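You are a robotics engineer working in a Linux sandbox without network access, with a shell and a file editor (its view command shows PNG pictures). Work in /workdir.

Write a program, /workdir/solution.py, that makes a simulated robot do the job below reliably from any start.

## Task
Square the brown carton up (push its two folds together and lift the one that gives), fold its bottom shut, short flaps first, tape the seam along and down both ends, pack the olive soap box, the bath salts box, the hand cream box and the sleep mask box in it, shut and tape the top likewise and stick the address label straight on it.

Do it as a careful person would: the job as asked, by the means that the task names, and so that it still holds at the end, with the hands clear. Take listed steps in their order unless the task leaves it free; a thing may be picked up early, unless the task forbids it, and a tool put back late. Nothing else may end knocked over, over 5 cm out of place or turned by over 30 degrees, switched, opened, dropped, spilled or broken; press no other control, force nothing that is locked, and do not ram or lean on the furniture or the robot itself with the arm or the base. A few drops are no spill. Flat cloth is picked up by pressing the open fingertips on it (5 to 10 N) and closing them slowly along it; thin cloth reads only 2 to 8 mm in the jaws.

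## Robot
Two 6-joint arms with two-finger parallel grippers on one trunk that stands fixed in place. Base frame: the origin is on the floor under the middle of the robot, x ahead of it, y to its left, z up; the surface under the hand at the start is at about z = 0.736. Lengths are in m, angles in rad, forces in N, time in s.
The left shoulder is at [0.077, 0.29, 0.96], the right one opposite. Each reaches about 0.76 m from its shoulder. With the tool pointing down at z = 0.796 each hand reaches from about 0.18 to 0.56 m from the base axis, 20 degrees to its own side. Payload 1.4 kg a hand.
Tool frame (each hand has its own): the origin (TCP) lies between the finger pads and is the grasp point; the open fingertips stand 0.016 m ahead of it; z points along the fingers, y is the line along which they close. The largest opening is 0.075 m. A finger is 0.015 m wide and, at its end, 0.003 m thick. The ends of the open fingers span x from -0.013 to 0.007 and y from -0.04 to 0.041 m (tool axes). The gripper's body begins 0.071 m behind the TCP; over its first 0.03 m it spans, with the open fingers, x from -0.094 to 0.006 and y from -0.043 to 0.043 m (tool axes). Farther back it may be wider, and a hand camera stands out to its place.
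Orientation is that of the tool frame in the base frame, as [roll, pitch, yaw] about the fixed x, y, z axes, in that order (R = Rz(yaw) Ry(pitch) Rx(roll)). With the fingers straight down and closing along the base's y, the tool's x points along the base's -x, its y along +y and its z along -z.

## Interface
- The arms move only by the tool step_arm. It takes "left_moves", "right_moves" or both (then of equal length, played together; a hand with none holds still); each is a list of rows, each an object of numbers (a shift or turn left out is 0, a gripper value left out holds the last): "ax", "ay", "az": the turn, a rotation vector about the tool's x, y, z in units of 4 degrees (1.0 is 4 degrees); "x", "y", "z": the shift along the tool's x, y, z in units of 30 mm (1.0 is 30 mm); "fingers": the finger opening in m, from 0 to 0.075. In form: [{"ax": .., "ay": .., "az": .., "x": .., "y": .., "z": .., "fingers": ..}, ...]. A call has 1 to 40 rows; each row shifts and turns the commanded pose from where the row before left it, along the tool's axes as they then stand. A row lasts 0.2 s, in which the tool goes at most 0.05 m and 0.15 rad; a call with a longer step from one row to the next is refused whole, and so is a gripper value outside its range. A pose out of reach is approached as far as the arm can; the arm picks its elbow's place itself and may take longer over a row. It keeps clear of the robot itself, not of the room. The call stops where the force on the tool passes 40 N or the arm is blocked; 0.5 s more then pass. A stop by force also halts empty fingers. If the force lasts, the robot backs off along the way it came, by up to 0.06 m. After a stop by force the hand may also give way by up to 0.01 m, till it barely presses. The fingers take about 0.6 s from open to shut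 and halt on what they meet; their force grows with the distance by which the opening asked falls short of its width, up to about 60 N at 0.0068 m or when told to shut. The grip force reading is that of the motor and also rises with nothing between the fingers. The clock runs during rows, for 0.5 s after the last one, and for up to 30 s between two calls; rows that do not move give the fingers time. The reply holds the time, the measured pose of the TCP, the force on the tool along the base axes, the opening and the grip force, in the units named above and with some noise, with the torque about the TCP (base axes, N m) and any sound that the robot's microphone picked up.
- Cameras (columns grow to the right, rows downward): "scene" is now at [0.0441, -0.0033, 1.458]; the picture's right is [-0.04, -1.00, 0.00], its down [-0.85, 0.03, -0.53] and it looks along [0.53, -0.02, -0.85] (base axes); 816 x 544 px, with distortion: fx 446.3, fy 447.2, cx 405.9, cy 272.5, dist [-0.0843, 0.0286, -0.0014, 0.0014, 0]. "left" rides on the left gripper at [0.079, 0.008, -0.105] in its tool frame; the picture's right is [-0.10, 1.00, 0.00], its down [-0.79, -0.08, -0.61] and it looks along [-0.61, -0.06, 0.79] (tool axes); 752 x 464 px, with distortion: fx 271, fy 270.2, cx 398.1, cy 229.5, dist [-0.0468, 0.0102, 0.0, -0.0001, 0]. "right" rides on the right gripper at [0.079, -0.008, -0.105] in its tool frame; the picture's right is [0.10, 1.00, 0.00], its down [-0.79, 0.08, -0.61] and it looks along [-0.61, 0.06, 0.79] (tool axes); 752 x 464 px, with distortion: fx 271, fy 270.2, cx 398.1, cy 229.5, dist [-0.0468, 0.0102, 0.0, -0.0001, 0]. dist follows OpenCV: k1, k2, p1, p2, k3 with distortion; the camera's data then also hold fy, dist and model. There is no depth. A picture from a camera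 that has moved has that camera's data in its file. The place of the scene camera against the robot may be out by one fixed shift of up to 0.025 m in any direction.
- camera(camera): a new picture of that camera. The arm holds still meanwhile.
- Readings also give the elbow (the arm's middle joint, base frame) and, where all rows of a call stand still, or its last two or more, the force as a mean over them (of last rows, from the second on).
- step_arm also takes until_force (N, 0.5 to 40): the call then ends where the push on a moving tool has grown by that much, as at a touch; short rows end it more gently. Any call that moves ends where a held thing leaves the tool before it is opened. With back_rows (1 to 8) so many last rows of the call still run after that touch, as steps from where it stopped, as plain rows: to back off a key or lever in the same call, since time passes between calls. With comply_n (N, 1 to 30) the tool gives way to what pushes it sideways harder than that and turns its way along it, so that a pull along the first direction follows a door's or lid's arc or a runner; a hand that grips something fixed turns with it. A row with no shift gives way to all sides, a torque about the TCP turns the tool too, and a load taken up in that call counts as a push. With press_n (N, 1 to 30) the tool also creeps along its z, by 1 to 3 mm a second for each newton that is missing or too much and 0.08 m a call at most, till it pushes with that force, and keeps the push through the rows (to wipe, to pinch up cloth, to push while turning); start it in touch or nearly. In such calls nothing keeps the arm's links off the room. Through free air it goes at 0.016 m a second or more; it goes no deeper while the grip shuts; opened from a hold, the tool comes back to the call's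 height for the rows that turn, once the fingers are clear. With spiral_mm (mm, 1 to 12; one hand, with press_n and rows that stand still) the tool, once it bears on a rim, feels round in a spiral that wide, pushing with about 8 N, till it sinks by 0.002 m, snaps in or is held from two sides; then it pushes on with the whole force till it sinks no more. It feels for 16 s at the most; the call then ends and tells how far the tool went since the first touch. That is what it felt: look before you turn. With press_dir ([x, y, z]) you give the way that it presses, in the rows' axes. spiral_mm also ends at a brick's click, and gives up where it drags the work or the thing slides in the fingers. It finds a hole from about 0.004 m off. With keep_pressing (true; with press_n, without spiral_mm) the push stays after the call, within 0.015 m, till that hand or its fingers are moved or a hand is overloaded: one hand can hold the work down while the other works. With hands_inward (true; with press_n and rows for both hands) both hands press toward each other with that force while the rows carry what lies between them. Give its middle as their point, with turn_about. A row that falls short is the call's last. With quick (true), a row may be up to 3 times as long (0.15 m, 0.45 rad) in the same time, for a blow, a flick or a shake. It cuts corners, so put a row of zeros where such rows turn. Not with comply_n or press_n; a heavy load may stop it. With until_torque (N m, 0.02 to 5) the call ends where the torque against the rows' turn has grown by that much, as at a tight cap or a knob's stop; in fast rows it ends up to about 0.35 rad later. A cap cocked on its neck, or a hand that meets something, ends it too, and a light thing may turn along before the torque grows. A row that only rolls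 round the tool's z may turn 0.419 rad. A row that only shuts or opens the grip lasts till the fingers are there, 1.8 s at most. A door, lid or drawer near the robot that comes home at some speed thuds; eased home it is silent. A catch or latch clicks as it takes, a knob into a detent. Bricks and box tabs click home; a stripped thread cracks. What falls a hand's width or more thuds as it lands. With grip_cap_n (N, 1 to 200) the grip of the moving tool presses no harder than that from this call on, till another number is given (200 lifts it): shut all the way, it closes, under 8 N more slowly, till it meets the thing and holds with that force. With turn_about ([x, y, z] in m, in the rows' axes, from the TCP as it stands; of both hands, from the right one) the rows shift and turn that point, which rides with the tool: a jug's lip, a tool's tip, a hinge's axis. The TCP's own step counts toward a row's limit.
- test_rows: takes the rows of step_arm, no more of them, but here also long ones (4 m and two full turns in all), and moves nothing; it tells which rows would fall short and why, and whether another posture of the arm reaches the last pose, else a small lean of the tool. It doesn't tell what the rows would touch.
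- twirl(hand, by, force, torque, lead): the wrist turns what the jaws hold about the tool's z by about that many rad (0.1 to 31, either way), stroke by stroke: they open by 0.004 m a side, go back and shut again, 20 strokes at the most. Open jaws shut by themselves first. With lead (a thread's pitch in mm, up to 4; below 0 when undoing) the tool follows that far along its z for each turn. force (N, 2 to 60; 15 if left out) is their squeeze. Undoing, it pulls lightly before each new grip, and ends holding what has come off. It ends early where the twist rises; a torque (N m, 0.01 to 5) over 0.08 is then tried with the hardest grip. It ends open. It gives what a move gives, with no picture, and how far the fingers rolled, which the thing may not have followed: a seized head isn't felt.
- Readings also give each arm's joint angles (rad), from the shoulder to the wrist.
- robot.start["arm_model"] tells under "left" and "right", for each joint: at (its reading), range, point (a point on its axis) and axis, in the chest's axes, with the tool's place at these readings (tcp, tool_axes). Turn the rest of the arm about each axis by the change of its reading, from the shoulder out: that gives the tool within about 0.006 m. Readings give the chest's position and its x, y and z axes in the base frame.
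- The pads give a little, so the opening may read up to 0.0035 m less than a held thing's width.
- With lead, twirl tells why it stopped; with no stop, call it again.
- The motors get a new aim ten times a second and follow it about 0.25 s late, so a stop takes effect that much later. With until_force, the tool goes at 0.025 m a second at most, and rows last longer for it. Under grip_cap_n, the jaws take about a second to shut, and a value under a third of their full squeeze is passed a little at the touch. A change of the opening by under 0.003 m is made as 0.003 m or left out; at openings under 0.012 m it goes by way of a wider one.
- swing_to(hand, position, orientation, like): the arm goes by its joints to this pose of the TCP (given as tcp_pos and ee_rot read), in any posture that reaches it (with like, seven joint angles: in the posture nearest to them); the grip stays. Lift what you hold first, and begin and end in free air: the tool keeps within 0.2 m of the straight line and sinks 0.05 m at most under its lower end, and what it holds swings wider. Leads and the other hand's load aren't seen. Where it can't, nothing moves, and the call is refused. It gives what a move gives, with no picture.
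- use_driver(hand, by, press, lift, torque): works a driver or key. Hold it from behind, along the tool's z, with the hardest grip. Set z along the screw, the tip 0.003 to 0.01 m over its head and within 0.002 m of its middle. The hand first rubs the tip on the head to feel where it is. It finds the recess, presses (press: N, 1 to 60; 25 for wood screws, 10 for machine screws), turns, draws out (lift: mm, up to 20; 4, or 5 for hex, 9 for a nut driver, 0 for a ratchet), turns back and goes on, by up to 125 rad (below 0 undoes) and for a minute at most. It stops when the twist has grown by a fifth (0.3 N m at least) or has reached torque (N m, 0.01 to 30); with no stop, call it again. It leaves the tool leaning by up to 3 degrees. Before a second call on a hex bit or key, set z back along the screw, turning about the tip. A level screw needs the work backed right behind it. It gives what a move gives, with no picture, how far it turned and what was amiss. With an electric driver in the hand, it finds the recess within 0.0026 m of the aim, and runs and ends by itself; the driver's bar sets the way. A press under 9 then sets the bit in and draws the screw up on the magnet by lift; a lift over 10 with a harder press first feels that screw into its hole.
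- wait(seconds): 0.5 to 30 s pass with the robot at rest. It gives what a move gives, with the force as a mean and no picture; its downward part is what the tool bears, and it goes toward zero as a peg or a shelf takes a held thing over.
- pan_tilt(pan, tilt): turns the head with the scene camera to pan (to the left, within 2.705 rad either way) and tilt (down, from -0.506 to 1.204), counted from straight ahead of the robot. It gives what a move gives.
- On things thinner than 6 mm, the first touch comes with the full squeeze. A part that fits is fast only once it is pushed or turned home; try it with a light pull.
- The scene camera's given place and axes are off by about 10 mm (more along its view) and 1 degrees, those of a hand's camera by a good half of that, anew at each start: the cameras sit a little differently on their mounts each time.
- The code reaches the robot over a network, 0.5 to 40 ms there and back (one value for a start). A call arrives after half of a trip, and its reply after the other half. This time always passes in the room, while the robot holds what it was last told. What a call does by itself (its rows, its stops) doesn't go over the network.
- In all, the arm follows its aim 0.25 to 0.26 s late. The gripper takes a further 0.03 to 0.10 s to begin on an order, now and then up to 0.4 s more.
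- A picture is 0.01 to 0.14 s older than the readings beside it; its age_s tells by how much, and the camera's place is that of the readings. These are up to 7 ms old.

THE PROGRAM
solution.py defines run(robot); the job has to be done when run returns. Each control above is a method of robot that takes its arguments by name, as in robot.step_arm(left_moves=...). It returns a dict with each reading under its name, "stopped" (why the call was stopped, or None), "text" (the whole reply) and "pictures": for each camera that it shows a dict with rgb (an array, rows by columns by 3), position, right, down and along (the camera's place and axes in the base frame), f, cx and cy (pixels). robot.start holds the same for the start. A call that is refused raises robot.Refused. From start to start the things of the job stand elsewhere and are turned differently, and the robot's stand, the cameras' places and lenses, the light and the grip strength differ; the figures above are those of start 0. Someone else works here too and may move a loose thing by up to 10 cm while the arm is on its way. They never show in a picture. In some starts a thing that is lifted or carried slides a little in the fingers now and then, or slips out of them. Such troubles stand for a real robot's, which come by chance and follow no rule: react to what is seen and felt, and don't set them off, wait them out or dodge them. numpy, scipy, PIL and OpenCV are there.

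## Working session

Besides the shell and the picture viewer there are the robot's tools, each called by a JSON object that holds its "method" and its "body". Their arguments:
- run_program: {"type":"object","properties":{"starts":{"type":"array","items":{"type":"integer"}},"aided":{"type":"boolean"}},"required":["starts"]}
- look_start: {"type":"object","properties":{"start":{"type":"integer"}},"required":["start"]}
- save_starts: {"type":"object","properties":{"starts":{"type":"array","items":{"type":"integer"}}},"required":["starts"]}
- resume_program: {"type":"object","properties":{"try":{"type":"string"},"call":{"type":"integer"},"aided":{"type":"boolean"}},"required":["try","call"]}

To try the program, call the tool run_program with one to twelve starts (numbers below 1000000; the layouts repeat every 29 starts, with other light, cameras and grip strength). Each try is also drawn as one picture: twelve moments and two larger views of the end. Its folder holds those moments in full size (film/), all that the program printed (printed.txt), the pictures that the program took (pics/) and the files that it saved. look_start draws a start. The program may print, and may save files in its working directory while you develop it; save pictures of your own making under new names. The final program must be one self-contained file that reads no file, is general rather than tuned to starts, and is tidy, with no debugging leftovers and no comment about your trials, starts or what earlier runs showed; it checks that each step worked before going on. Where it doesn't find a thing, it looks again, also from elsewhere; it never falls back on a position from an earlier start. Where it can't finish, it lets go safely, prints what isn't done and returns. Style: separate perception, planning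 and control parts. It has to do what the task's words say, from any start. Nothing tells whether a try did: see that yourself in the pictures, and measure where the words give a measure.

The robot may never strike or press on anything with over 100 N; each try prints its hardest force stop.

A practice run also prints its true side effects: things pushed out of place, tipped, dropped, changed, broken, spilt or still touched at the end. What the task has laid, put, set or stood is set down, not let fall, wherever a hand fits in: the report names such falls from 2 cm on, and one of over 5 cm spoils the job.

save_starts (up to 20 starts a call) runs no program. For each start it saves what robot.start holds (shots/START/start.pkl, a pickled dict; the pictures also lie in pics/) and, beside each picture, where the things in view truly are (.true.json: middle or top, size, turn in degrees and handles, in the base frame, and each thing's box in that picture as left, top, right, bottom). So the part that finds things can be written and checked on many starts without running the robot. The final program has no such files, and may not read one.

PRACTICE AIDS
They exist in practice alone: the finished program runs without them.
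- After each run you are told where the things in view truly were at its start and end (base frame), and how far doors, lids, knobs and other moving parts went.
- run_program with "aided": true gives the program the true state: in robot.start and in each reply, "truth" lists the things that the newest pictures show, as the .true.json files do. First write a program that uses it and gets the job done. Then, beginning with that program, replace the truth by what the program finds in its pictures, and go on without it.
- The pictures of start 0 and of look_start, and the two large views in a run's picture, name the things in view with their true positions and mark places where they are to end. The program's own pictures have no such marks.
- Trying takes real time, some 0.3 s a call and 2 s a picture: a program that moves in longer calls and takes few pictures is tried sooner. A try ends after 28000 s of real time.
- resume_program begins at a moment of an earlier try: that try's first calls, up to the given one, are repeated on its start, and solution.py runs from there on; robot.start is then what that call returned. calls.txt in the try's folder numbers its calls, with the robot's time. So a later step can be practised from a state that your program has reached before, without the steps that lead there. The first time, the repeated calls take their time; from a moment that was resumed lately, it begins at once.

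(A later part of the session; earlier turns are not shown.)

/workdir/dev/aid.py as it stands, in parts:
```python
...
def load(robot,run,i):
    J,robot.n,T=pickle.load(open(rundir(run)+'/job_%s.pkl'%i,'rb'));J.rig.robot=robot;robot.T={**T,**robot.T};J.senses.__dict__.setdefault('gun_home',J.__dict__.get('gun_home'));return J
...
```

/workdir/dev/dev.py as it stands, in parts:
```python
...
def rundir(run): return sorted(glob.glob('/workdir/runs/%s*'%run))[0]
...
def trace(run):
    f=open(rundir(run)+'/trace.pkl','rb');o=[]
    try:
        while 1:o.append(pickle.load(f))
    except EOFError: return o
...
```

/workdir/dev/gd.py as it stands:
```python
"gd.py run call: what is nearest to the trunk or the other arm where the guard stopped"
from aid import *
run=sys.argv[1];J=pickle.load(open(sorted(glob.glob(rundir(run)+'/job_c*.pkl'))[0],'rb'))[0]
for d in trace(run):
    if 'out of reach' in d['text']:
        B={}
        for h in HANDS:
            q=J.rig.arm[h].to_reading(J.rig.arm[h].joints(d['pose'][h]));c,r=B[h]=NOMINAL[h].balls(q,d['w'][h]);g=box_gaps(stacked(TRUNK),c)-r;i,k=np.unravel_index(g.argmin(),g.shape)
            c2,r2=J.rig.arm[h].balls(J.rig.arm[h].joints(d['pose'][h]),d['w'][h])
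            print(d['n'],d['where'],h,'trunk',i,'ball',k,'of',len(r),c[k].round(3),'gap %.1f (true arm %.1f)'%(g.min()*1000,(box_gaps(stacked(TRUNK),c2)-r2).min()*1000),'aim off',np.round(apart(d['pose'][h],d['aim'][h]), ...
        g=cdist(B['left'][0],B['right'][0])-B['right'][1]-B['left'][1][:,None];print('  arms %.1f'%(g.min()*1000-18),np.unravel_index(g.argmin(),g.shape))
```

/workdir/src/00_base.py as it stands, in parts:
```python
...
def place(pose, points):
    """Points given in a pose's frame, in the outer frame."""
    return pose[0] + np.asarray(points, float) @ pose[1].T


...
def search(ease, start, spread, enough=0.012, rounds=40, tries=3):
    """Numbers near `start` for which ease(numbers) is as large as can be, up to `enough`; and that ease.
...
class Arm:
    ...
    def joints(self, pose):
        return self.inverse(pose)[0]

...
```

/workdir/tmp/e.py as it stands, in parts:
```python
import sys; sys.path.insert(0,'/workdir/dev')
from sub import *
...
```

{"method": "run_program", "body": {"starts": [147,177,208,153,129,133,137,143,173,126], "aided": true}}

```text
start 147: the program ran to its end; ended at 1621 s after 880 calls; force stops 0; side effects: none; picture: runs/108_start147/film.png
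truly, at the start (base frame, m): brown carton middle [0.534, -0.117, 0.742], turned -97.0 degrees; olive soap box middle [0.438, 0.153, 0.756], turned 140.0 degrees; brown carton inside top [0.489, -0.112, 0.824], turned -97.0 degrees; bath salts box middle [0.462, 0.265, 0.761], turned -42.0 degrees; hand cream box middle [0.529, 0.102, 0.756], turned -77.0 degrees; sleep mask box middle [0.625, 0.31, 0.754], turned -54.0 degrees; address label middle [0.644, 0.173, 0.816], turned -111.0 degrees; brown carton front bottom flap middle [0.443, -0.106, 0.742], turned to 0.0 degrees (shut 90.0, open 0.0); brown carton left bottom flap middle [0.451, -0.077, 0.749], turned to 0.0 degrees (shut 90.0, open 0.0); brown carton back bottom flap middle [0.423, -0.265, 0.752], turned to 0.0 degrees (shut 90.0, open 0.0); brown carton right bottom flap middle [0.423, -0.295, 0.745], turned to -0.0 degrees (shut 90.0, open 0.0); brown carton left wall middle [0.537, -0.087, 0.749], turned to 2.0 degrees (shut 90.0, open 0.0); brown carton back wall middle [0.514, -0.276, 0.752], turned to 178.0 degrees (shut 90.0, open 0.0); twine spool middle [0.523, 0.396, 0.783], turned -86.0 degrees; brown carton left top flap middle [0.624, -0.098, 0.749], turned to 0.0 degrees (shut 90.0, open 0.0); brown carton front top flap middle [0.624, -0.129, 0.742], turned to 0.0 degrees (shut 90.0, open 0.0)
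truly, at the end (base frame, m): brown carton middle [0.576, -0.139, 0.793], turned -70.0 degrees; address label middle [0.472, -0.177, 0.845], turned -158.0 degrees; brown carton right top flap middle [0.524, -0.235, 0.84], turned to 90.0 degrees (shut 90.0, open 0.0); brown carton right wall middle [0.538, -0.273, 0.793], turned to 89.4 degrees (shut 90.0, open 0.0); brown carton back top flap middle [0.461, -0.182, 0.843], turned to 90.2 degrees (shut 90.0, open 0.0); brown carton back wall middle [0.423, -0.196, 0.793], turned to 90.6 degrees (shut 90.0, open 0.0); note pad middle [0.588, -0.672, 0.747], turned -94.0 degrees
truly, parts that move: brown carton front bottom flap turns from 90 (shut) to 0 (open) degrees: 0 at the start, -3.1 to 90.3 on the way, 90 at the end; brown carton left bottom flap turns from 90 (shut) to 0 (open) degrees: 0 at the start, -38.1 to 129.6 on the way, 89.7 at the end; brown carton back bottom flap turns from 90 (shut) to 0 (open) degrees: 0 at the start, -1.4 to 90.3 on the way, 90 at the end; brown carton right bottom flap turns from 90 (shut) to 0 (open) degrees: -0 at the start, -5.4 to 131.9 on the way, 89.7 at the end; brown carton left wall turns from 90 (shut) to 0 (open) degrees: 2 at the start, 2 to 130 on the way, 89.4 at the end; brown carton back wall turns from 90 (shut) to 0 (open) degrees: 178 at the start, 50 to 178 on the way, 90.6 at the end; brown carton left top flap turns from 90 (shut) to 0 (open) degrees: 0 at the start, -0.6 to 134.5 on the way, 90 at the end; brown carton front top flap turns from 90 (shut) to 0 (open) degrees: 0 at the start, -0.6 to 90.3 on the way, 90.2 at the end
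Trouble with packing the hand cream box: an arm was stopped: stopped in row 3 (left hand): the held thing left the tool; the comma
Trouble with shutting and taping the top: the left hand has slipped or is caught.

start 177: the program ran to its end; ended at 1333 s after 735 calls; force stops 0; side effects: none; picture: runs/108_start177/film.png
truly, at the start (base frame, m): olive soap box middle [0.38, 0.002, 0.749], turned 7.0 degrees; brown carton inside top [0.358, -0.271, 0.819], turned -98.0 degrees; bath salts box middle [0.526, 0.123, 0.754], turned 6.0 degrees; hand cream box middle [0.365, -0.089, 0.749], turned 144.0 degrees; sleep mask box middle [0.411, 0.133, 0.748], turned 153.0 degrees; address label middle [0.631, -0.038, 0.81], turned -83.0 degrees; brown carton front bottom flap middle [0.312, -0.264, 0.737], turned to 0.0 degrees (shut 90.0, open 0.0); brown carton left bottom flap middle [0.32, -0.235, 0.744], turned to 0.0 degrees (shut 90.0, open 0.0); brown carton left wall middle [0.407, -0.247, 0.744], turned to 2.0 degrees (shut 90.0, open 0.0); brown carton back bottom flap middle [0.29, -0.423, 0.747], turned to 0.0 degrees (shut 90.0, open 0.0); brown carton back wall middle [0.381, -0.435, 0.747], turned to 178.0 degrees (shut 90.0, open 0.0); brown carton left top flap middle [0.493, -0.259, 0.744], turned to 0.0 degrees (shut 90.0, open 0.0); brown carton front top flap middle [0.493, -0.289, 0.737], turned to 0.0 degrees (shut 90.0, open 0.0); brown carton back top flap middle [0.471, -0.448, 0.747], turned to 0.0 degrees (shut 90.0, open 0.0); twine spool middle [0.481, 0.225, 0.777], turned -96.0 degrees; red tape gun middle [0.433, -0.627, 0.764], turned 5.0 degrees
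truly, at the end (base frame, m): brown carton middle [0.447, -0.18, 0.788], turned -78.0 degrees; address label middle [0.341, -0.206, 0.84], turned -168.0 degrees; red tape gun middle [0.433, -0.629, 0.764], turned 5.0 degrees; brown carton right top flap middle [0.381, -0.267, 0.834], turned to 90.0 degrees (shut 90.0, open 0.0); brown carton right wall middle [0.39, -0.307, 0.788], turned to 89.2 degrees (shut 90.0, open 0.0); brown carton back top flap middle [0.327, -0.207, 0.838], turned to 90.2 degrees (shut 90.0, open 0.0); brown carton front top flap middle [0.407, -0.188, 0.838], turned to 90.2 degrees (shut 90.0, open 0.0); brown carton back wall middle [0.287, -0.215, 0.788], turned to 90.8 degrees (shut 90.0, open 0.0); brown carton left top flap middle [0.353, -0.128, 0.834], turned to 90.0 degrees (shut 90.0, open 0.0); note pad middle [0.353, -0.838, 0.741], turned -104.0 degrees; twine spool middle [0.481, 0.225, 0.777], turned -96.0 degrees
truly, parts that move: brown carton front bottom flap turns from 90 (shut) to 0 (open) degrees: 0 at the start, -4.1 to 90.3 on the way, 90 at the end; brown carton left bottom flap turns from 90 (shut) to 0 (open) degrees: 0 at the start, -41.4 to 128.1 on the way, 89.7 at the end; brown carton left wall turns from 90 (shut) to 0 (open) degrees: 2 at the start, 2 to 135 on the way, 89.2 at the end; brown carton back bottom flap turns from 90 (shut) to 0 (open) degrees: 0 at the start, -1.6 to 90.3 on the way, 90 at the end; brown carton back wall turns from 90 (shut) to 0 (open) degrees: 178 at the start, 45 to 178 on the way, 90.8 at the end; brown carton left top flap turns from 90 (shut) to 0 (open) degrees: 0 at the start, -2.9 to 126.1 on the way, 90 at the end; brown carton front top flap turns from 90 (shut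) to 0 (open) degrees: 0 at the start, -3.4 to 90.3 on the way, 90.2 at the end; brown carton back top flap turns from 90 (shut) to 0 (open) degrees: 0 at the start, -2.6 to 90.3 on the way, 90.2 at the end

start 208: the program ran to its end; ended at 1563 s after 841 calls; force stops 0; side effects: none; picture: runs/108_start208/film.png
truly, at the start (base frame, m): brown carton middle [0.502, -0.065, 0.738], turned -82.0 degrees; olive soap box middle [0.446, 0.149, 0.752], turned 52.0 degrees; brown carton inside top [0.458, -0.072, 0.819], turned -82.0 degrees; bath salts box middle [0.442, 0.331, 0.757], turned -39.0 degrees; hand cream box middle [0.545, 0.127, 0.752], turned 59.0 degrees; sleep mask box middle [0.636, 0.297, 0.75], turned -110.0 degrees; address label middle [0.663, 0.133, 0.811], turned -83.0 degrees; brown carton front bottom flap middle [0.412, -0.078, 0.738], turned to 0.0 degrees (shut 90.0, open 0.0); brown carton left bottom flap middle [0.411, -0.048, 0.744], turned to 0.0 degrees (shut 90.0, open 0.0); brown carton back bottom flap middle [0.434, -0.237, 0.747], turned to 0.0 degrees (shut 90.0, open 0.0); brown carton left wall middle [0.498, -0.036, 0.744], turned to 2.0 degrees (shut 90.0, open 0.0); brown carton back wall middle [0.524, -0.224, 0.747], turned to 178.0 degrees (shut 90.0, open 0.0); twine spool middle [0.547, 0.369, 0.783], turned -92.0 degrees; brown carton left top flap middle [0.585, -0.024, 0.744], turned to 0.0 degrees (shut 90.0, open 0.0); brown carton front top flap middle [0.593, -0.053, 0.738], turned to 0.0 degrees (shut 90.0, open 0.0); brown carton back top flap middle [0.615, -0.211, 0.747], turned to 0.0 degrees (shut 90.0, open 0.0)
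truly, at the end (base frame, m): brown carton middle [0.523, -0.14, 0.788], turned -58.0 degrees; address label middle [0.423, -0.2, 0.841], turned -150.0 degrees; brown carton right top flap middle [0.492, -0.244, 0.835], turned to 90.0 degrees (shut 90.0, open 0.0); brown carton back top flap middle [0.419, -0.205, 0.839], turned to 90.2 degrees (shut 90.0, open 0.0); brown carton back wall middle [0.385, -0.227, 0.788], turned to 90.2 degrees (shut 90.0, open 0.0); brown carton right wall middle [0.513, -0.278, 0.788], turned to 89.8 degrees (shut 90.0, open 0.0); note pad middle [0.492, -0.699, 0.742], turned -100.0 degrees; brown carton front top flap middle [0.489, -0.161, 0.839], turned to 90.2 degrees (shut 90.0, open 0.0); red tape gun middle [0.638, -0.448, 0.765], turned -4.0 degrees
truly, parts that move: brown carton front bottom flap turns from 90 (shut) to 0 (open) degrees: 0 at the start, -3.1 to 90.3 on the way, 90 at the end; brown carton left bottom flap turns from 90 (shut) to 0 (open) degrees: 0 at the start, -40.4 to 130.1 on the way, 89.7 at the end; brown carton back bottom flap turns from 90 (shut) to 0 (open) degrees: 0 at the start, -1.4 to 90.3 on the way, 90 at the end; brown carton left wall turns from 90 (shut) to 0 (open) degrees: 2 at the start, 2 to 134.2 on the way, 89.8 at the end; brown carton back wall turns from 90 (shut) to 0 (open) degrees: 178 at the start, 45.9 to 178 on the way, 90.2 at the end; brown carton left top flap turns from 90 (shut) to 0 (open) degrees: 0 at the start, -3.6 to 127.6 on the way, 90 at the end; brown carton front top flap turns from 90 (shut) to 0 (open) degrees: 0 at the start, -3.4 to 90.3 on the way, 90.2 at the end; brown carton back top flap turns from 90 (shut) to 0 (open) degrees: 0 at the start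, -2.8 to 90.3 on the way, 90.2 at the end
Trouble with packing the hand cream box: the hand cream box is not where it was.
Trouble with shutting and taping the top: the tape does not hold all the way.

start 153: the program ran to its end; ended at 341 s after 161 calls; force stops 0; side effects: none; picture: runs/108_start153/film.png
truly, at the start (base frame, m): brown carton middle [0.426, -0.206, 0.742], turned -73.0 degrees; olive soap box middle [0.433, 0.027, 0.755], turned 14.0 degrees; brown carton inside top [0.383, -0.219, 0.824], turned -73.0 degrees; bath salts box middle [0.295, -0.012, 0.76], turned -39.0 degrees; hand cream box middle [0.298, 0.099, 0.755], turned 53.0 degrees; sleep mask box middle [0.481, 0.177, 0.753], turned -131.0 degrees; address label middle [0.584, 0.041, 0.816], turned -110.0 degrees; brown carton left bottom flap middle [0.334, -0.202, 0.749], turned to 0.0 degrees (shut 90.0, open 0.0); brown carton front bottom flap middle [0.339, -0.232, 0.742], turned to 0.0 degrees (shut 90.0, open 0.0); brown carton left wall middle [0.417, -0.177, 0.749], turned to 2.0 degrees (shut 90.0, open 0.0); twine spool middle [0.392, 0.285, 0.781], turned -88.0 degrees; brown carton back bottom flap middle [0.385, -0.385, 0.752], turned to 0.0 degrees (shut 90.0, open 0.0); brown carton back wall middle [0.472, -0.359, 0.752], turned to 178.0 degrees (shut 90.0, open 0.0); brown carton left top flap middle [0.501, -0.152, 0.749], turned to 0.0 degrees (shut 90.0, open 0.0); brown carton front top flap middle [0.513, -0.179, 0.742], turned to 0.0 degrees (shut 90.0, open 0.0); brown carton back top flap middle [0.56, -0.332, 0.752], turned to 0.0 degrees (shut 90.0, open 0.0)
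truly, at the end (base frame, m): brown carton inside top [0.397, -0.162, 0.916], turned -103.0 degrees; address label middle [0.584, 0.041, 0.816], turned -110.0 degrees; brown carton right bottom flap middle [0.363, -0.29, 0.959], turned to -1.2 degrees (shut 90.0, open 0.0); brown carton back bottom flap middle [0.463, -0.219, 0.963], turned to -0.8 degrees (shut 90.0, open 0.0); brown carton right wall middle [0.364, -0.29, 0.872], turned to 75.5 degrees (shut 90.0, open 0.0); brown carton back wall middle [0.463, -0.219, 0.872], turned to 104.5 degrees (shut 90.0, open 0.0); brown carton left bottom flap middle [0.42, -0.065, 0.958], turned to -11.8 degrees (shut 90.0, open 0.0); brown carton right top flap middle [0.364, -0.289, 0.784], turned to 0.8 degrees (shut 90.0, open 0.0); brown carton left wall middle [0.416, -0.072, 0.872], turned to 75.5 degrees (shut 90.0, open 0.0); brown carton back top flap middle [0.462, -0.218, 0.781], turned to 0.5 degrees (shut 90.0, open 0.0); brown carton left top flap middle [0.416, -0.072, 0.784], turned to -0.9 degrees (shut 90.0, open 0.0); red tape gun middle [0.435, -0.6, 0.769], turned 43.0 degrees
truly, parts that move: brown carton left bottom flap turns from 90 (shut) to 0 (open) degrees: 0 at the start, -46.4 to 0.2 on the way, -11.8 at the end; brown carton front bottom flap turns from 90 (shut) to 0 (open) degrees: 0 at the start, -3.5 to 0.6 on the way, -1.4 at the end; brown carton left wall turns from 90 (shut) to 0 (open) degrees: 2 at the start, 2 to 135 on the way, 75.5 at the end; brown carton back bottom flap turns from 90 (shut) to 0 (open) degrees: 0 at the start, -0.9 to 0 on the way, -0.8 at the end; brown carton back wall turns from 90 (shut) to 0 (open) degrees: 178 at the start, 45 to 178 on the way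, 104.5 at the end; brown carton left top flap turns from 90 (shut) to 0 (open) degrees: 0 at the start, -0.9 to 0 on the way, -0.9 at the end; brown carton front top flap turns from 90 (shut) to 0 (open) degrees: 0 at the start, 0 to 1.7 on the way, 1.1 at the end; brown carton back top flap turns from 90 (shut) to 0 (open) degrees: 0 at the start, -0.1 to 0.5 on the way, 0.5 at the end
Trouble with squaring the carton up: an arm was stopped: out of reach.
Trouble with squaring the carton up: an arm was stopped: out of reach.
Trouble with squaring the carton up: an arm was stopped: out of reach.
Trouble with squaring the carton up: an arm was stopped: out of reach.
Trouble with squaring the carton up: an arm was stopped: out of reach.
Trouble with squaring the carton up: an arm was stopped: out of reach.

start 129: the program ran to its end; ended at 1355 s after 729 calls; force stops 0; side effects: none; picture: runs/108_start129/film.png
truly, at the start (base frame, m): brown carton middle [0.348, -0.061, 0.733], turned -70.0 degrees; olive soap box middle [0.383, 0.144, 0.748], turned -74.0 degrees; brown carton inside top [0.306, -0.076, 0.815], turned -70.0 degrees; bath salts box middle [0.277, 0.344, 0.753], turned 62.0 degrees; hand cream box middle [0.469, 0.34, 0.748], turned -50.0 degrees; sleep mask box middle [0.365, 0.244, 0.745], turned -2.0 degrees; address label middle [0.563, 0.17, 0.807], turned -78.0 degrees; brown carton left bottom flap middle [0.255, -0.063, 0.74], turned to 0.0 degrees (shut 90.0, open 0.0); brown carton left wall middle [0.337, -0.033, 0.74], turned to 2.0 degrees (shut 90.0, open 0.0); brown carton front bottom flap middle [0.262, -0.093, 0.733], turned to 0.0 degrees (shut 90.0, open 0.0); twine spool middle [0.366,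 0.418, 0.776], turned -85.0 degrees; brown carton left top flap middle [0.419, -0.002, 0.74], turned to 0.0 degrees (shut 90.0, open 0.0); brown carton front top flap middle [0.434, -0.029, 0.733], turned to 0.0 degrees (shut 90.0, open 0.0); brown carton back bottom flap middle [0.318, -0.242, 0.743], turned to 0.0 degrees (shut 90.0, open 0.0); brown carton back wall middle [0.403, -0.211, 0.743], turned to 178.0 degrees (shut 90.0, open 0.0); brown carton back top flap middle [0.489, -0.179, 0.743], turned to 0.0 degrees (shut 90.0, open 0.0)
truly, at the end (base frame, m): brown carton middle [0.501, -0.137, 0.784], turned -59.0 degrees; address label middle [0.402, -0.194, 0.836], turned -147.0 degrees; red tape gun middle [0.511, -0.434, 0.76], turned -1.0 degrees; note pad middle [0.456, -0.649, 0.737], turned -93.0 degrees; brown carton right top flap middle [0.469, -0.241, 0.831], turned to 90.0 degrees (shut 90.0, open 0.0); brown carton back top flap middle [0.398, -0.203, 0.834], turned to 90.2 degrees (shut 90.0, open 0.0); brown carton right wall middle [0.49, -0.276, 0.784], turned to 89.1 degrees (shut 90.0, open 0.0); brown carton back wall middle [0.363, -0.224, 0.784], turned to 90.9 degrees (shut 90.0, open 0.0); brown carton front top flap middle [0.467, -0.158, 0.834], turned to 90.2 degrees (shut 90.0, open 0.0); brown carton left top flap middle [0.396, -0.119, 0.831], turned to 90.0 degrees (shut 90.0, open 0.0)
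truly, parts that move: brown carton left bottom flap turns from 90 (shut) to 0 (open) degrees: 0 at the start, -39.4 to 129.7 on the way, 89.7 at the end; brown carton left wall turns from 90 (shut) to 0 (open) degrees: 2 at the start, 2 to 135 on the way, 89.1 at the end; brown carton front bottom flap turns from 90 (shut) to 0 (open) degrees: 0 at the start, -2.9 to 90.3 on the way, 90 at the end; brown carton left top flap turns from 90 (shut) to 0 (open) degrees: 0 at the start, -1.9 to 126.5 on the way, 90 at the end; brown carton front top flap turns from 90 (shut) to 0 (open) degrees: 0 at the start, -1.5 to 90.3 on the way, 90.2 at the end; brown carton back bottom flap turns from 90 (shut) to 0 (open) degrees: 0 at the start, -1.4 to 90.3 on the way, 90 at the end; brown carton back wall turns from 90 (shut) to 0 (open) degrees: 178 at the start, 45 to 178 on the way, 90.9 at the end; brown carton back top flap turns from 90 (shut) to 0 (open) degrees: 0 at the start, -2.3 to 90.3 on the way, 90.2 at the end

start 133: the program ran to its end; ended at 1482 s after 800 calls; force stops 0; side effects: none; picture: runs/108_start133/film.png
truly, at the start (base frame, m): brown carton middle [0.454, -0.267, 0.741], turned -73.0 degrees; olive soap box middle [0.283, -0.107, 0.754], turned -57.0 degrees; brown carton inside top [0.411, -0.28, 0.822], turned -73.0 degrees; bath salts box middle [0.316, 0.075, 0.759], turned 162.0 degrees; hand cream box middle [0.431, -0.017, 0.754], turned -13.0 degrees; sleep mask box middle [0.479, 0.111, 0.752], turned -64.0 degrees; address label middle [0.566, -0.054, 0.814], turned -105.0 degrees; twine spool middle [0.44, 0.216, 0.784], turned -97.0 degrees; brown carton left bottom flap middle [0.361, -0.263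, 0.747], turned to 0.0 degrees (shut 90.0, open 0.0); brown carton front bottom flap middle [0.366, -0.293, 0.741], turned to 0.0 degrees (shut 90.0, open 0.0); brown carton left wall middle [0.445, -0.238, 0.747], turned to 2.0 degrees (shut 90.0, open 0.0); brown carton back bottom flap middle [0.412, -0.446, 0.75], turned to 0.0 degrees (shut 90.0, open 0.0); brown carton left top flap middle [0.529, -0.213, 0.747], turned to 0.0 degrees (shut 90.0, open 0.0); brown carton back wall middle [0.5, -0.42, 0.75], turned to 178.0 degrees (shut 90.0, open 0.0); brown carton front top flap middle [0.541, -0.241, 0.741], turned to 0.0 degrees (shut 90.0, open 0.0); brown carton back top flap middle [0.587, -0.394, 0.75], turned to 0.0 degrees (shut 90.0, open 0.0)
truly, at the end (base frame, m): brown carton middle [0.463, -0.246, 0.791], turned -82.0 degrees; address label middle [0.35, -0.264, 0.844], turned -172.0 degrees; brown carton right top flap middle [0.391, -0.329, 0.838], turned to 90.0 degrees (shut 90.0, open 0.0); brown carton right wall middle [0.396, -0.369, 0.791], turned to 89.2 degrees (shut 90.0, open 0.0); brown carton back top flap middle [0.341, -0.264, 0.842], turned to 90.3 degrees (shut 90.0, open 0.0); red tape gun middle [0.444, -0.619, 0.768], turned 4.0 degrees; brown carton front top flap middle [0.422, -0.251, 0.842], turned to 90.2 degrees (shut 90.0, open 0.0); brown carton back wall middle [0.301, -0.27, 0.791], turned to 90.8 degrees (shut 90.0, open 0.0); brown carton left top flap middle [0.373, -0.187, 0.838], turned to 90.0 degrees (shut 90.0, open 0.0); twine spool middle [0.44, 0.216, 0.784], turned -97.0 degrees; brown carton left wall middle [0.367, -0.147, 0.791], turned to 89.2 degrees (shut 90.0, open 0.0)
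truly, parts that move: brown carton left bottom flap turns from 90 (shut) to 0 (open) degrees: 0 at the start, -43.9 to 125.9 on the way, 89.7 at the end; brown carton front bottom flap turns from 90 (shut) to 0 (open) degrees: 0 at the start, -3.9 to 90.3 on the way, 90 at the end; brown carton left wall turns from 90 (shut) to 0 (open) degrees: 2 at the start, 2 to 135 on the way, 89.2 at the end; brown carton back bottom flap turns from 90 (shut) to 0 (open) degrees: 0 at the start, -1.2 to 90.3 on the way, 90 at the end; brown carton left top flap turns from 90 (shut) to 0 (open) degrees: 0 at the start, -4.8 to 124.2 on the way, 90 at the end; brown carton back wall turns from 90 (shut) to 0 (open) degrees: 178 at the start, 45 to 178 on the way, 90.8 at the end; brown carton front top flap turns from 90 (shut) to 0 (open) degrees: 0 at the start, -0.7 to 90.3 on the way, 90.2 at the end; brown carton back top flap turns from 90 (shut) to 0 (open) degrees: 0 at the start, -3.5 to 90.3 on the way, 90.3 at the end

start 137: the program ran to its end; ended at 1292 s after 663 calls; force stops 0; side effects: none; picture: runs/108_start137/film.png
truly, at the start (base frame, m): brown carton middle [0.535, -0.046, 0.734], turned -110.0 degrees; olive soap box middle [0.58, 0.342, 0.748], turned 14.0 degrees; brown carton inside top [0.494, -0.031, 0.816], turned -110.0 degrees; bath salts box middle [0.526, 0.207, 0.753], turned -145.0 degrees; hand cream box middle [0.39, 0.181, 0.748], turned -176.0 degrees; sleep mask box middle [0.374, 0.308, 0.745], turned -165.0 degrees; address label middle [0.639, 0.233, 0.807], turned -103.0 degrees; brown carton back bottom flap middle [0.395, -0.165, 0.744], turned to 0.0 degrees (shut 90.0, open 0.0); twine spool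 middle [0.443, 0.446, 0.774], turned -85.0 degrees; brown carton right bottom flap middle [0.388, -0.195, 0.737], turned to -0.0 degrees (shut 90.0, open 0.0); brown carton front bottom flap middle [0.45, -0.015, 0.734], turned to 0.0 degrees (shut 90.0, open 0.0); brown carton left bottom flap middle [0.464, 0.012, 0.741], turned to 0.0 degrees (shut 90.0, open 0.0); brown carton back wall middle [0.481, -0.197, 0.744], turned to 178.0 degrees (shut 90.0, open 0.0); label feeder middle [0.665, 0.228, 0.77], turned -103.0 degrees; brown carton left wall middle [0.546, -0.018, 0.741], turned to 2.0 degrees (shut 90.0, open 0.0); toilet roll middle [0.663, 0.454, 0.784], turned 95.0 degrees
truly, at the end (base frame, m): brown carton middle [0.497, -0.123, 0.785], turned -59.0 degrees; address label middle [0.4, -0.18, 0.837], turned -147.0 degrees; note pad middle [0.52, -0.621, 0.738], turned -93.0 degrees; brown carton right top flap middle [0.464, -0.226, 0.831], turned to 90.0 degrees (shut 90.0, open 0.0); brown carton right wall middle [0.485, -0.261, 0.785], turned to 89.7 degrees (shut 90.0, open 0.0); brown carton back top flap middle [0.392, -0.187, 0.835], turned to 90.3 degrees (shut 90.0, open 0.0); brown carton back wall middle [0.357, -0.207, 0.785], turned to 90.3 degrees (shut 90.0, open 0.0); red tape gun middle [0.607, -0.393, 0.761], turned 26.0 degrees; brown carton front top flap middle [0.462, -0.144, 0.835], turned to 90.2 degrees (shut 90.0, open 0.0)
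truly, parts that move: brown carton back bottom flap turns from 90 (shut) to 0 (open) degrees: 0 at the start, -1.4 to 90.3 on the way, 90 at the end; brown carton right bottom flap turns from 90 (shut) to 0 (open) degrees: -0 at the start, -5.5 to 131.5 on the way, 89.7 at the end; brown carton front bottom flap turns from 90 (shut) to 0 (open) degrees: 0 at the start, -3.4 to 90.3 on the way, 90 at the end; brown carton left bottom flap turns from 90 (shut) to 0 (open) degrees: 0 at the start, -38.4 to 132.5 on the way, 89.7 at the end; brown carton back wall turns from 90 (shut) to 0 (open) degrees: 178 at the start, 46.3 to 178 on the way, 90.3 at the end; brown carton left wall turns from 90 (shut) to 0 (open) degrees: 2 at the start, 2 to 133.7 on the way, 89.7 at the end; brown carton left top flap turns from 90 (shut) to 0 (open) degrees: 0 at the start, -1.4 to 131.8 on the way, 90 at the end; brown carton front top flap turns from 90 (shut) to 0 (open) degrees: 0 at the start, -0.2 to 90.3 on the way, 90.2 at the end

start 143: the program ran to its end; ended at 1335 s after 725 calls; force stops 0; side effects: none; picture: runs/108_start143/film.png
truly, at the start (base frame, m): brown carton middle [0.491, -0.218, 0.735], turned -114.0 degrees; olive soap box middle [0.293, 0.009, 0.75], turned -36.0 degrees; brown carton inside top [0.45, -0.2, 0.817], turned -114.0 degrees; bath salts box middle [0.297, 0.198, 0.755], turned 178.0 degrees; hand cream box middle [0.438, 0.024, 0.75], turned -84.0 degrees; sleep mask box middle [0.428, 0.132, 0.747], turned 9.0 degrees; address label middle [0.547, 0.047, 0.809], turned -119.0 degrees; twine spool middle [0.396, 0.257, 0.779], turned -91.0 degrees; brown carton front bottom flap middle [0.407,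 -0.181, 0.735], turned to 0.0 degrees (shut 90.0, open 0.0); brown carton left bottom flap middle [0.422, -0.155, 0.742], turned to 0.0 degrees (shut 90.0, open 0.0); brown carton back bottom flap middle [0.343, -0.328, 0.745], turned to 0.0 degrees (shut 90.0, open 0.0); brown carton left wall middle [0.503, -0.19, 0.742], turned to 2.0 degrees (shut 90.0, open 0.0); brown carton back wall middle [0.427, -0.364, 0.745], turned to 178.0 degrees (shut 90.0, open 0.0); toilet roll middle [0.616, 0.242, 0.785], turned 89.0 degrees; pump insert middle [0.574, 0.779, 0.808], turned -91.0 degrees; brown carton left top flap middle [0.583, -0.225, 0.742], turned to 0.0 degrees (shut 90.0, open 0.0)
truly, at the end (base frame, m): brown carton middle [0.497, -0.104, 0.786], turned -56.0 degrees; address label middle [0.403, -0.165, 0.838], turned -143.0 degrees; red tape gun middle [0.516, -0.597, 0.762], turned 1.0 degrees; brown carton right top flap middle [0.47, -0.21, 0.833], turned to 89.9 degrees (shut 90.0, open 0.0); brown carton back top flap middle [0.397, -0.175, 0.836], turned to 90.2 degrees (shut 90.0, open 0.0); brown carton right wall middle [0.493, -0.244, 0.786], turned to 89.2 degrees (shut 90.0, open 0.0); brown carton back wall middle [0.363, -0.198, 0.786], turned to 90.8 degrees (shut 90.0, open 0.0); note pad middle [0.361, -0.812, 0.739], turned -99.0 degrees
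truly, parts that move: brown carton front bottom flap turns from 90 (shut) to 0 (open) degrees: 0 at the start, -3.2 to 90.3 on the way, 90 at the end; brown carton left bottom flap turns from 90 (shut) to 0 (open) degrees: 0 at the start, -40 to 132.4 on the way, 89.7 at the end; brown carton back bottom flap turns from 90 (shut) to 0 (open) degrees: 0 at the start, -6.9 to 90.3 on the way, 90 at the end; brown carton left wall turns from 90 (shut) to 0 (open) degrees: 2 at the start, 2 to 131.3 on the way, 89.2 at the end; brown carton back wall turns from 90 (shut) to 0 (open) degrees: 178 at the start, 48.7 to 178 on the way, 90.8 at the end; brown carton left top flap turns from 90 (shut) to 0 (open) degrees: 0 at the start, -0.5 to 127.5 on the way, 89.9 at the end; brown carton right bottom flap turns from 90 (shut) to 0 (open) degrees: -0 at the start, -5.6 to 129.8 on the way, 89.7 at the end; brown carton front top flap turns from 90 (shut) to 0 (open) degrees: 0 at the start, -4.1 to 90.3 on the way, 90.2 at the end

start 173: the program ran to its end; ended at 1429 s after 783 calls; force stops 0; side effects: none; picture: runs/108_start173/film.png
truly, at the start (base frame, m): brown carton middle [0.471, -0.213, 0.744], turned -80.0 degrees; olive soap box middle [0.5, 0.076, 0.758], turned 79.0 degrees; brown carton inside top [0.427, -0.22, 0.826], turned -80.0 degrees; bath salts box middle [0.37, -0.016, 0.763], turned -117.0 degrees; hand cream box middle [0.474, -0.027, 0.758], turned 146.0 degrees; sleep mask box middle [0.72, 0.098, 0.756], turned 148.0 degrees; address label middle [0.595, -0.009, 0.818], turned -97.0 degrees; brown carton left bottom flap middle [0.379, -0.198, 0.751], turned to 0.0 degrees (shut 90.0, open 0.0); brown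 carton front bottom flap middle [0.381, -0.228, 0.744], turned to 0.0 degrees (shut 90.0, open 0.0); brown carton back bottom flap middle [0.407, -0.386, 0.754], turned to 0.0 degrees (shut 90.0, open 0.0); brown carton left wall middle [0.466, -0.183, 0.751], turned to 2.0 degrees (shut 90.0, open 0.0); brown carton back wall middle [0.497, -0.37, 0.754], turned to 178.0 degrees (shut 90.0, open 0.0); twine spool middle [0.508, 0.288, 0.789], turned -95.0 degrees; brown carton left top flap middle [0.552, -0.168, 0.751], turned to 0.0 degrees (shut 90.0, open 0.0); brown carton front top flap middle [0.561, -0.198, 0.744], turned to 0.0 degrees (shut 90.0, open 0.0); brown carton back top flap middle [0.588, -0.355, 0.754], turned to 0.0 degrees (shut 90.0, open 0.0)
truly, at the end (base frame, m): brown carton middle [0.518, -0.215, 0.795], turned -77.0 degrees; address label middle [0.408, -0.234, 0.847], turned -166.0 degrees; brown carton right top flap middle [0.453, -0.303, 0.842], turned to 90.0 degrees (shut 90.0, open 0.0); brown carton right wall middle [0.462, -0.342, 0.795], turned to 89.7 degrees (shut 90.0, open 0.0); red tape gun middle [0.514, -0.553, 0.771], turned 17.0 degrees; brown carton back top flap middle [0.398, -0.243, 0.845], turned to 90.3 degrees (shut 90.0, open 0.0); brown carton back wall middle [0.358, -0.251, 0.795], turned to 90.3 degrees (shut 90.0, open 0.0); brown carton front top flap middle [0.478, -0.224, 0.845], turned to 90.2 degrees (shut 90.0, open 0.0); note pad middle [0.414, -0.778, 0.748], turned -103.0 degrees; brown carton left top flap middle [0.422, -0.164, 0.842], turned to 90.0 degrees (shut 90.0, open 0.0)
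truly, parts that move: brown carton left bottom flap turns from 90 (shut) to 0 (open) degrees: 0 at the start, -39.5 to 129.5 on the way, 89.7 at the end; brown carton front bottom flap turns from 90 (shut) to 0 (open) degrees: 0 at the start, -3.1 to 90.3 on the way, 90 at the end; brown carton back bottom flap turns from 90 (shut) to 0 (open) degrees: 0 at the start, -1.7 to 90.3 on the way, 90 at the end; brown carton left wall turns from 90 (shut) to 0 (open) degrees: 2 at the start, 2 to 133.2 on the way, 89.7 at the end; brown carton back wall turns from 90 (shut) to 0 (open) degrees: 178 at the start, 46.8 to 178 on the way, 90.3 at the end; brown carton left top flap turns from 90 (shut) to 0 (open) degrees: 0 at the start, -1.1 to 127.7 on the way, 90 at the end; brown carton front top flap turns from 90 (shut) to 0 (open) degrees: 0 at the start, -3.8 to 90.3 on the way, 90.2 at the end; brown carton back top flap turns from 90 (shut) to 0 (open) degrees: 0 at the start, -2.3 to 90.3 on the way, 90.3 at the end

start 126: the program ran to its end; ended at 1688 s after 863 calls; force stops 0; side effects: none; picture: runs/108_start126/film.png
truly, at the start (base frame, m): brown carton middle [0.544, -0.253, 0.749], turned -115.0 degrees; olive soap box middle [0.485, 0.015, 0.763], turned -82.0 degrees; brown carton inside top [0.504, -0.234, 0.831], turned -115.0 degrees; bath salts box middle [0.456, 0.103, 0.768], turned -1.0 degrees; hand cream box middle [0.59, -0.003, 0.763], turned -83.0 degrees; sleep mask box middle [0.618, 0.153, 0.761], turned 133.0 degrees; address label middle [0.706, -0.002, 0.823], turned -76.0 degrees; brown carton front bottom flap middle [0.462, -0.215, 0.749], turned to 0.0 degrees (shut 90.0, open 0.0); brown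 carton left bottom flap middle [0.478, -0.189, 0.756], turned to 0.0 degrees (shut 90.0, open 0.0); brown carton back bottom flap middle [0.394, -0.359, 0.759], turned to 0.0 degrees (shut 90.0, open 0.0); brown carton left wall middle [0.557, -0.226, 0.756], turned to 2.0 degrees (shut 90.0, open 0.0); brown carton back wall middle [0.477, -0.398, 0.759], turned to 178.0 degrees (shut 90.0, open 0.0); brown carton left top flap middle [0.636, -0.263, 0.756], turned to 0.0 degrees (shut 90.0, open 0.0); brown carton front top flap middle [0.627, -0.292, 0.749], turned to 0.0 degrees (shut 90.0, open 0.0); twine spool middle [0.58, 0.261, 0.79], turned -96.0 degrees; brown carton back top flap middle [0.559, -0.437, 0.759], turned to 0.0 degrees (shut 90.0, open 0.0)
truly, at the end (base frame, m): brown carton middle [0.54, -0.209, 0.8], turned -73.0 degrees; address label middle [0.43, -0.244, 0.852], turned -163.0 degrees; brown carton right top flap middle [0.483, -0.303, 0.847], turned to 90.0 degrees (shut 90.0, open 0.0); brown carton back top flap middle [0.423, -0.248, 0.85], turned to 90.2 degrees (shut 90.0, open 0.0); brown carton right wall middle [0.496, -0.341, 0.8], turned to 89.2 degrees (shut 90.0, open 0.0); brown carton back wall middle [0.384, -0.26, 0.8], turned to 90.8 degrees (shut 90.0, open 0.0); brown carton front top flap middle [0.501, -0.221, 0.85], turned to 90.2 degrees (shut 90.0, open 0.0); brown carton left top flap middle [0.441, -0.166, 0.847], turned to 90.0 degrees (shut 90.0, open 0.0); red tape gun middle [0.611, -0.621, 0.777], turned 1.0 degrees; note pad middle [0.466, -0.803, 0.753], turned -104.0 degrees
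truly, parts that move: brown carton front bottom flap turns from 90 (shut) to 0 (open) degrees: 0 at the start, -3.3 to 90.3 on the way, 89.9 at the end; brown carton left bottom flap turns from 90 (shut) to 0 (open) degrees: 0 at the start, -39.6 to 132 on the way, 89.7 at the end; brown carton back bottom flap turns from 90 (shut) to 0 (open) degrees: 0 at the start, -1.3 to 90.3 on the way, 90 at the end; brown carton left wall turns from 90 (shut) to 0 (open) degrees: 2 at the start, 2 to 135 on the way, 89.2 at the end; brown carton back wall turns from 90 (shut) to 0 (open) degrees: 178 at the start, 45 to 178 on the way, 90.8 at the end; brown carton left top flap turns from 90 (shut) to 0 (open) degrees: 0 at the start, -2.9 to 126.7 on the way, 90 at the end; brown carton front top flap turns from 90 (shut) to 0 (open) degrees: 0 at the start, -1.9 to 90.3 on the way, 90.2 at the end; brown carton back top flap turns from 90 (shut) to 0 (open) degrees: 0 at the start, -2.8 to 90.3 on the way, 90.2 at the end
Trouble with packing the bath salts box: the bath salts box is not where it was.
```

```bash
cd /workdir && cut -c1-200 runs/108_start153/log.txt | tail -32; python3 dev/gd.py 108_start153 | cut -c1-200 | head -20; python3 - <<'E'
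import sys;sys.path.insert(0,'/workdir/dev')
from aid import *
for d in trace('108_start153'):
    if 'out of reach' in d['text']:
        i=d['text'].index('out of reach');print(d['n'],d['where'],d['text'][max(i-15,0):i+200].replace('\n',' '))
E
```

```text
== step 1 at call 54 t 113 cpu 27
> #54 move_gun (0.44 -0.60 43) 
#58 gun d[8 2 0] r[0 0 0] ERR d[10 -1 0] r[0 0 0]
> #70 open_up (0.44 -0.26 -73) -2 lift_and_shear:151 l.self, 4 lift_and_shear:169 l.reach
> #103 stand_up (0.40 -0.18 -96) 0 lift_and_shear:151 l.self, 4 tuck:258 l.reach
  #130 left hand out of reach, approached as far as the arm can: row 17 (row 17: the arm can't take that pose from this posture; short by 0.007 m and 0.052 rad)
Trouble with squaring the carton up: an arm was stopped: out of reach.
  #143 left hand out of reach, approached as far as the arm can: row 6 (row 6: joint 6 at its end (1 is at the shoulder); short by 0.04 m and 0.122 rad)
Trouble with squaring the carton up: an arm was stopped: out of reach.
  #146 left hand out of reach, approached as far as the arm can: row 1 (row 1: joint 6 at its end (1 is at the shoulder); short by 0.038 m and 0.105 rad)
Trouble with squaring the carton up: an arm was stopped: out of reach.
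  #149 left hand out of reach, approached as far as the arm can: row 1 (row 1: joint 6 at its end (1 is at the shoulder); short by 0.041 m and 0.122 rad)
Trouble with squaring the carton up: an arm was stopped: out of reach.
  #152 left hand out of reach, approached as far as the arm can: row 1 (row 1: joint 6 at its end (1 is at the shoulder); short by 0.037 m and 0.105 rad)
Trouble with squaring the carton up: an arm was stopped: out of reach.
  #155 left hand out of reach, approached as far as the arm can: row 1 (row 1: joint 6 at its end (1 is at the shoulder); short by 0.042 m and 0.122 rad)
Trouble with squaring the carton up: an arm was stopped: out of reach.
== step end at call 160 t 338 cpu 136
130 stand_up:196 left trunk 0 ball 53 of 54 [0.052 0.306 1.012] gap 82.9 (true arm 82.5) aim off [0.21 0.85]
130 stand_up:196 right trunk 0 ball 53 of 54 [ 0.068 -0.297  1.011] gap 82.5 (true arm 76.4) aim off [0.01  0.043]
  arms 420.3 (np.int64(48), np.int64(43))
143 rest:37 left trunk 0 ball 53 of 54 [0.056 0.315 1.013] gap 83.6 (true arm 83.3) aim off [0.617 1.943]
143 rest:37 right trunk 0 ball 53 of 54 [ 0.086 -0.302  1.013] gap 83.5 (true arm 77.5) aim off [0.005 0.023]
  arms 482.7 (np.int64(48), np.int64(48))
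146 rest:37 left trunk 0 ball 53 of 54 [0.055 0.317 1.013] gap 83.7 (true arm 83.5) aim off [0.637 2.022]
146 rest:37 right trunk 0 ball 53 of 54 [ 0.086 -0.301  1.013] gap 83.5 (true arm 77.5) aim off [0.001 0.002]
  arms 494.9 (np.int64(49), np.int64(49))
149 rest:37 left trunk 0 ball 53 of 54 [0.055 0.319 1.013] gap 83.8 (true arm 83.6) aim off [0.656 2.102]
149 rest:37 right trunk 0 ball 53 of 54 [ 0.086 -0.301  1.013] gap 83.5 (true arm 77.5) aim off [0. 0.]
  arms 505.5 (np.int64(49), np.int64(49))
152 rest:37 left trunk 0 ball 53 of 54 [0.055 0.322 1.013] gap 83.7 (true arm 83.6) aim off [0.676 2.185]
152 rest:37 right trunk 0 ball 53 of 54 [ 0.086 -0.301  1.013] gap 83.5 (true arm 77.5) aim off [0. 0.]
  arms 517.7 (np.int64(49), np.int64(49))
155 rest:37 left trunk 0 ball 53 of 54 [0.054 0.324 1.013] gap 83.6 (true arm 83.4) aim off [0.695 2.27 ]
155 rest:37 right trunk 0 ball 53 of 54 [ 0.086 -0.301  1.013] gap 83.5 (true arm 77.5) aim off [0. 0.]
  arms 524.3 (np.int64(53), np.int64(53))
130 stand_up:196 009] left hand out of reach, approached as far as the arm can: row 17 (row 17: the arm can't take that pose from this posture; short by 0.007 m and 0.052 rad) right_tcp_pos: [0.4205, -0.1789, 1.1363] right_ee_rot: [
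143 rest:37 186] left hand out of reach, approached as far as the arm can: row 6 (row 6: joint 6 at its end (1 is at the shoulder); short by 0.04 m and 0.122 rad) right_tcp_pos: [0.3801, -0.298, 1.0465] right_ee_rot: [3.007, 0.
146 rest:37 798] left hand out of reach, approached as far as the arm can: row 1 (row 1: joint 6 at its end (1 is at the shoulder); short by 0.038 m and 0.105 rad) right_tcp_pos: [0.3801, -0.2976, 1.0469] right_ee_rot: [3.009, 
149 rest:37 175] left hand out of reach, approached as far as the arm can: row 1 (row 1: joint 6 at its end (1 is at the shoulder); short by 0.041 m and 0.122 rad) right_tcp_pos: [0.3798, -0.2972, 1.0468] right_ee_rot: [3.009, 
152 rest:37 691] left hand out of reach, approached as far as the arm can: row 1 (row 1: joint 6 at its end (1 is at the shoulder); short by 0.037 m and 0.105 rad) right_tcp_pos: [0.3798, -0.2972, 1.0468] right_ee_rot: [3.009, 
155 rest:37 163] left hand out of reach, approached as far as the arm can: row 1 (row 1: joint 6 at its end (1 is at the shoulder); short by 0.042 m and 0.122 rad) right_tcp_pos: [0.3798, -0.2972, 1.0468] right_ee_rot: [3.009, 
```

```bash
cd /workdir && python3 - <<'E'
import sys,re;sys.path.insert(0,'/workdir/dev')
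from aid import *
run='108_start153';J=pickle.load(open(sorted(glob.glob(rundir(run)+'/job_c*.pkl'))[0],'rb'))[0];arm=J.rig.arm['left']
print(arm.offset.round(3))
for d in trace(run):
    if 127<=d['n']<=147:
        m=re.search(r'left_joint angles: (\[.*?\])',d['text'])
        print(d['n'],d['where'],m and m.group(1),'aim',arm.joints(d['aim']['left']).round(2),d['aim']['left'][0].round(2),'wrist',(place(d['aim']['left'],-WRIST_TO_TCP)-NOMINAL['left'].shoulder).round(3))
E
sed -n 129,146p runs/108_start153/calls.txt | cut -c1-130
```

```text
[-0.006 -0.013 -0.002 -0.026 -0.026  0.016]
127 lift_and_shear:180 [0.904, 0.291, 0.0, 1.066, 1.045, 2.492, 0.581] aim [0.9  0.3  1.06 1.06 2.45 0.61] [0.41 0.04 1.15] wrist [ 0.228 -0.288  0.307]
128 stand_up:193 [0.906, 0.293, 0.0, 1.068, 1.044, 2.492, 0.581] aim [0.9  0.3  1.06 1.06 2.45 0.61] [0.41 0.04 1.15] wrist [ 0.228 -0.288  0.307]
129 stand_up:194 [1.035, 0.333, 0.0, 0.864, 1.37, 2.566, 0.766] aim [1.03 0.34 0.85 1.38 2.53 0.78] [0.36 0.03 1.18] wrist [ 0.176 -0.297  0.335]
130 stand_up:196 [0.56, -0.417, 0.0, 0.789, 0.508, 1.665, -0.817] aim [ 0.01 -0.37  1.13  0.67  0.99 -1.26] [0.34 0.25 1.45] wrist [0.117 0.003 0.476]
133 perform:158 [0.637, -0.478, 0.0, 0.785, 0.433, 1.611, -1.138] aim [-2.47 -0.19  0.88 -1.46  1.47  1.98] [0.17 0.29 1.6 ] wrist [-0.027  0.022  0.539]
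134 perform:158 [0.642, -0.478, 0.0, 0.785, 0.424, 1.614, -1.141] aim [-2.47 -0.19  0.88 -1.46  1.47  1.98] [0.17 0.29 1.6 ] wrist [-0.027  0.022  0.539]
135 back_off:823 [0.632, -0.375, 0.0, 0.555, 0.524, 1.611, -1.138] aim [-2.47 -0.12  0.72 -1.37  1.47  1.98] [0.17 0.29 1.61] wrist [-0.027  0.022  0.551]
136 back_off:823 [0.632, -0.375, 0.0, 0.555, 0.525, 1.611, -1.138] aim [-2.47 -0.12  0.72 -1.37  1.47  1.98] [0.17 0.29 1.61] wrist [-0.027  0.022  0.551]
137 put_back:829 [0.632, -0.374, 0.0, 0.555, 0.525, 1.611, -1.138] aim [-2.47 -0.12  0.72 -1.37  1.47  1.98] [0.17 0.29 1.61] wrist [-0.027  0.022  0.551]
138 put_back:829 [0.632, -0.374, 0.0, 0.555, 0.525, 1.611, -1.138] aim [-2.47 -0.12  0.72 -1.37  1.47  1.98] [0.17 0.29 1.61] wrist [-0.027  0.022  0.551]
139 put_back:829 [0.632, -0.374, 0.0, 0.555, 0.525, 1.611, -1.138] aim [-2.47 -0.12  0.72 -1.37  1.47  1.98] [0.17 0.29 1.61] wrist [-0.027  0.022  0.551]
140 put_back:830 [0.632, -0.374, 0.0, 0.555, 0.525, 1.611, -1.138] aim [-2.47 -0.12  0.72 -1.37  1.47  1.98] [0.17 0.29 1.61] wrist [-0.027  0.022  0.551]
141 perform:158 [0.634, -0.374, 0.0, 0.555, 0.525, 1.611, -1.138] aim [-2.47 -0.12  0.72 -1.37  1.47  1.98] [0.17 0.29 1.61] wrist [-0.027  0.022  0.551]
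142 back_off:823 [0.632, -0.374, 0.0, 0.555, 0.525, 1.611, -1.138] aim [-2.47 -0.12  0.72 -1.37  1.47  1.98] [0.17 0.29 1.61] wrist [-0.027  0.022  0.551]
143 rest:37 [1.274, -0.545, 0.0, 0.806, -0.216, 1.806, -2.04] aim [ 0.02 -0.22  1.51  0.89  0.78 -1.72] [0.42 0.21 1.22] wrist [ 0.237 -0.     0.34 ]
146 rest:37 [1.288, -0.583, 0.0, 0.789, -0.239, 1.78, -2.047] aim [ 0.02 -0.22  1.51  0.89  0.78 -1.72] [0.42 0.21 1.22] wrist [ 0.237 -0.     0.34 ]
129 303.7 s step_arm
130 308.0 s step_arm
131 308.8 s swing_to
132 309.6 s swing_to
133 312.3 s step_arm
134 313.9 s step_arm
135 314.8 s step_arm
136 316.8 s step_arm
137 319.6 s step_arm
138 320.5 s step_arm
139 321.2 s step_arm
140 322.8 s step_arm
141 324.1 s step_arm
142 325.7 s step_arm
143 327.5 s step_arm
144 328.2 s swing_to
145 329.0 s swing_to
146 329.9 s step_arm
```

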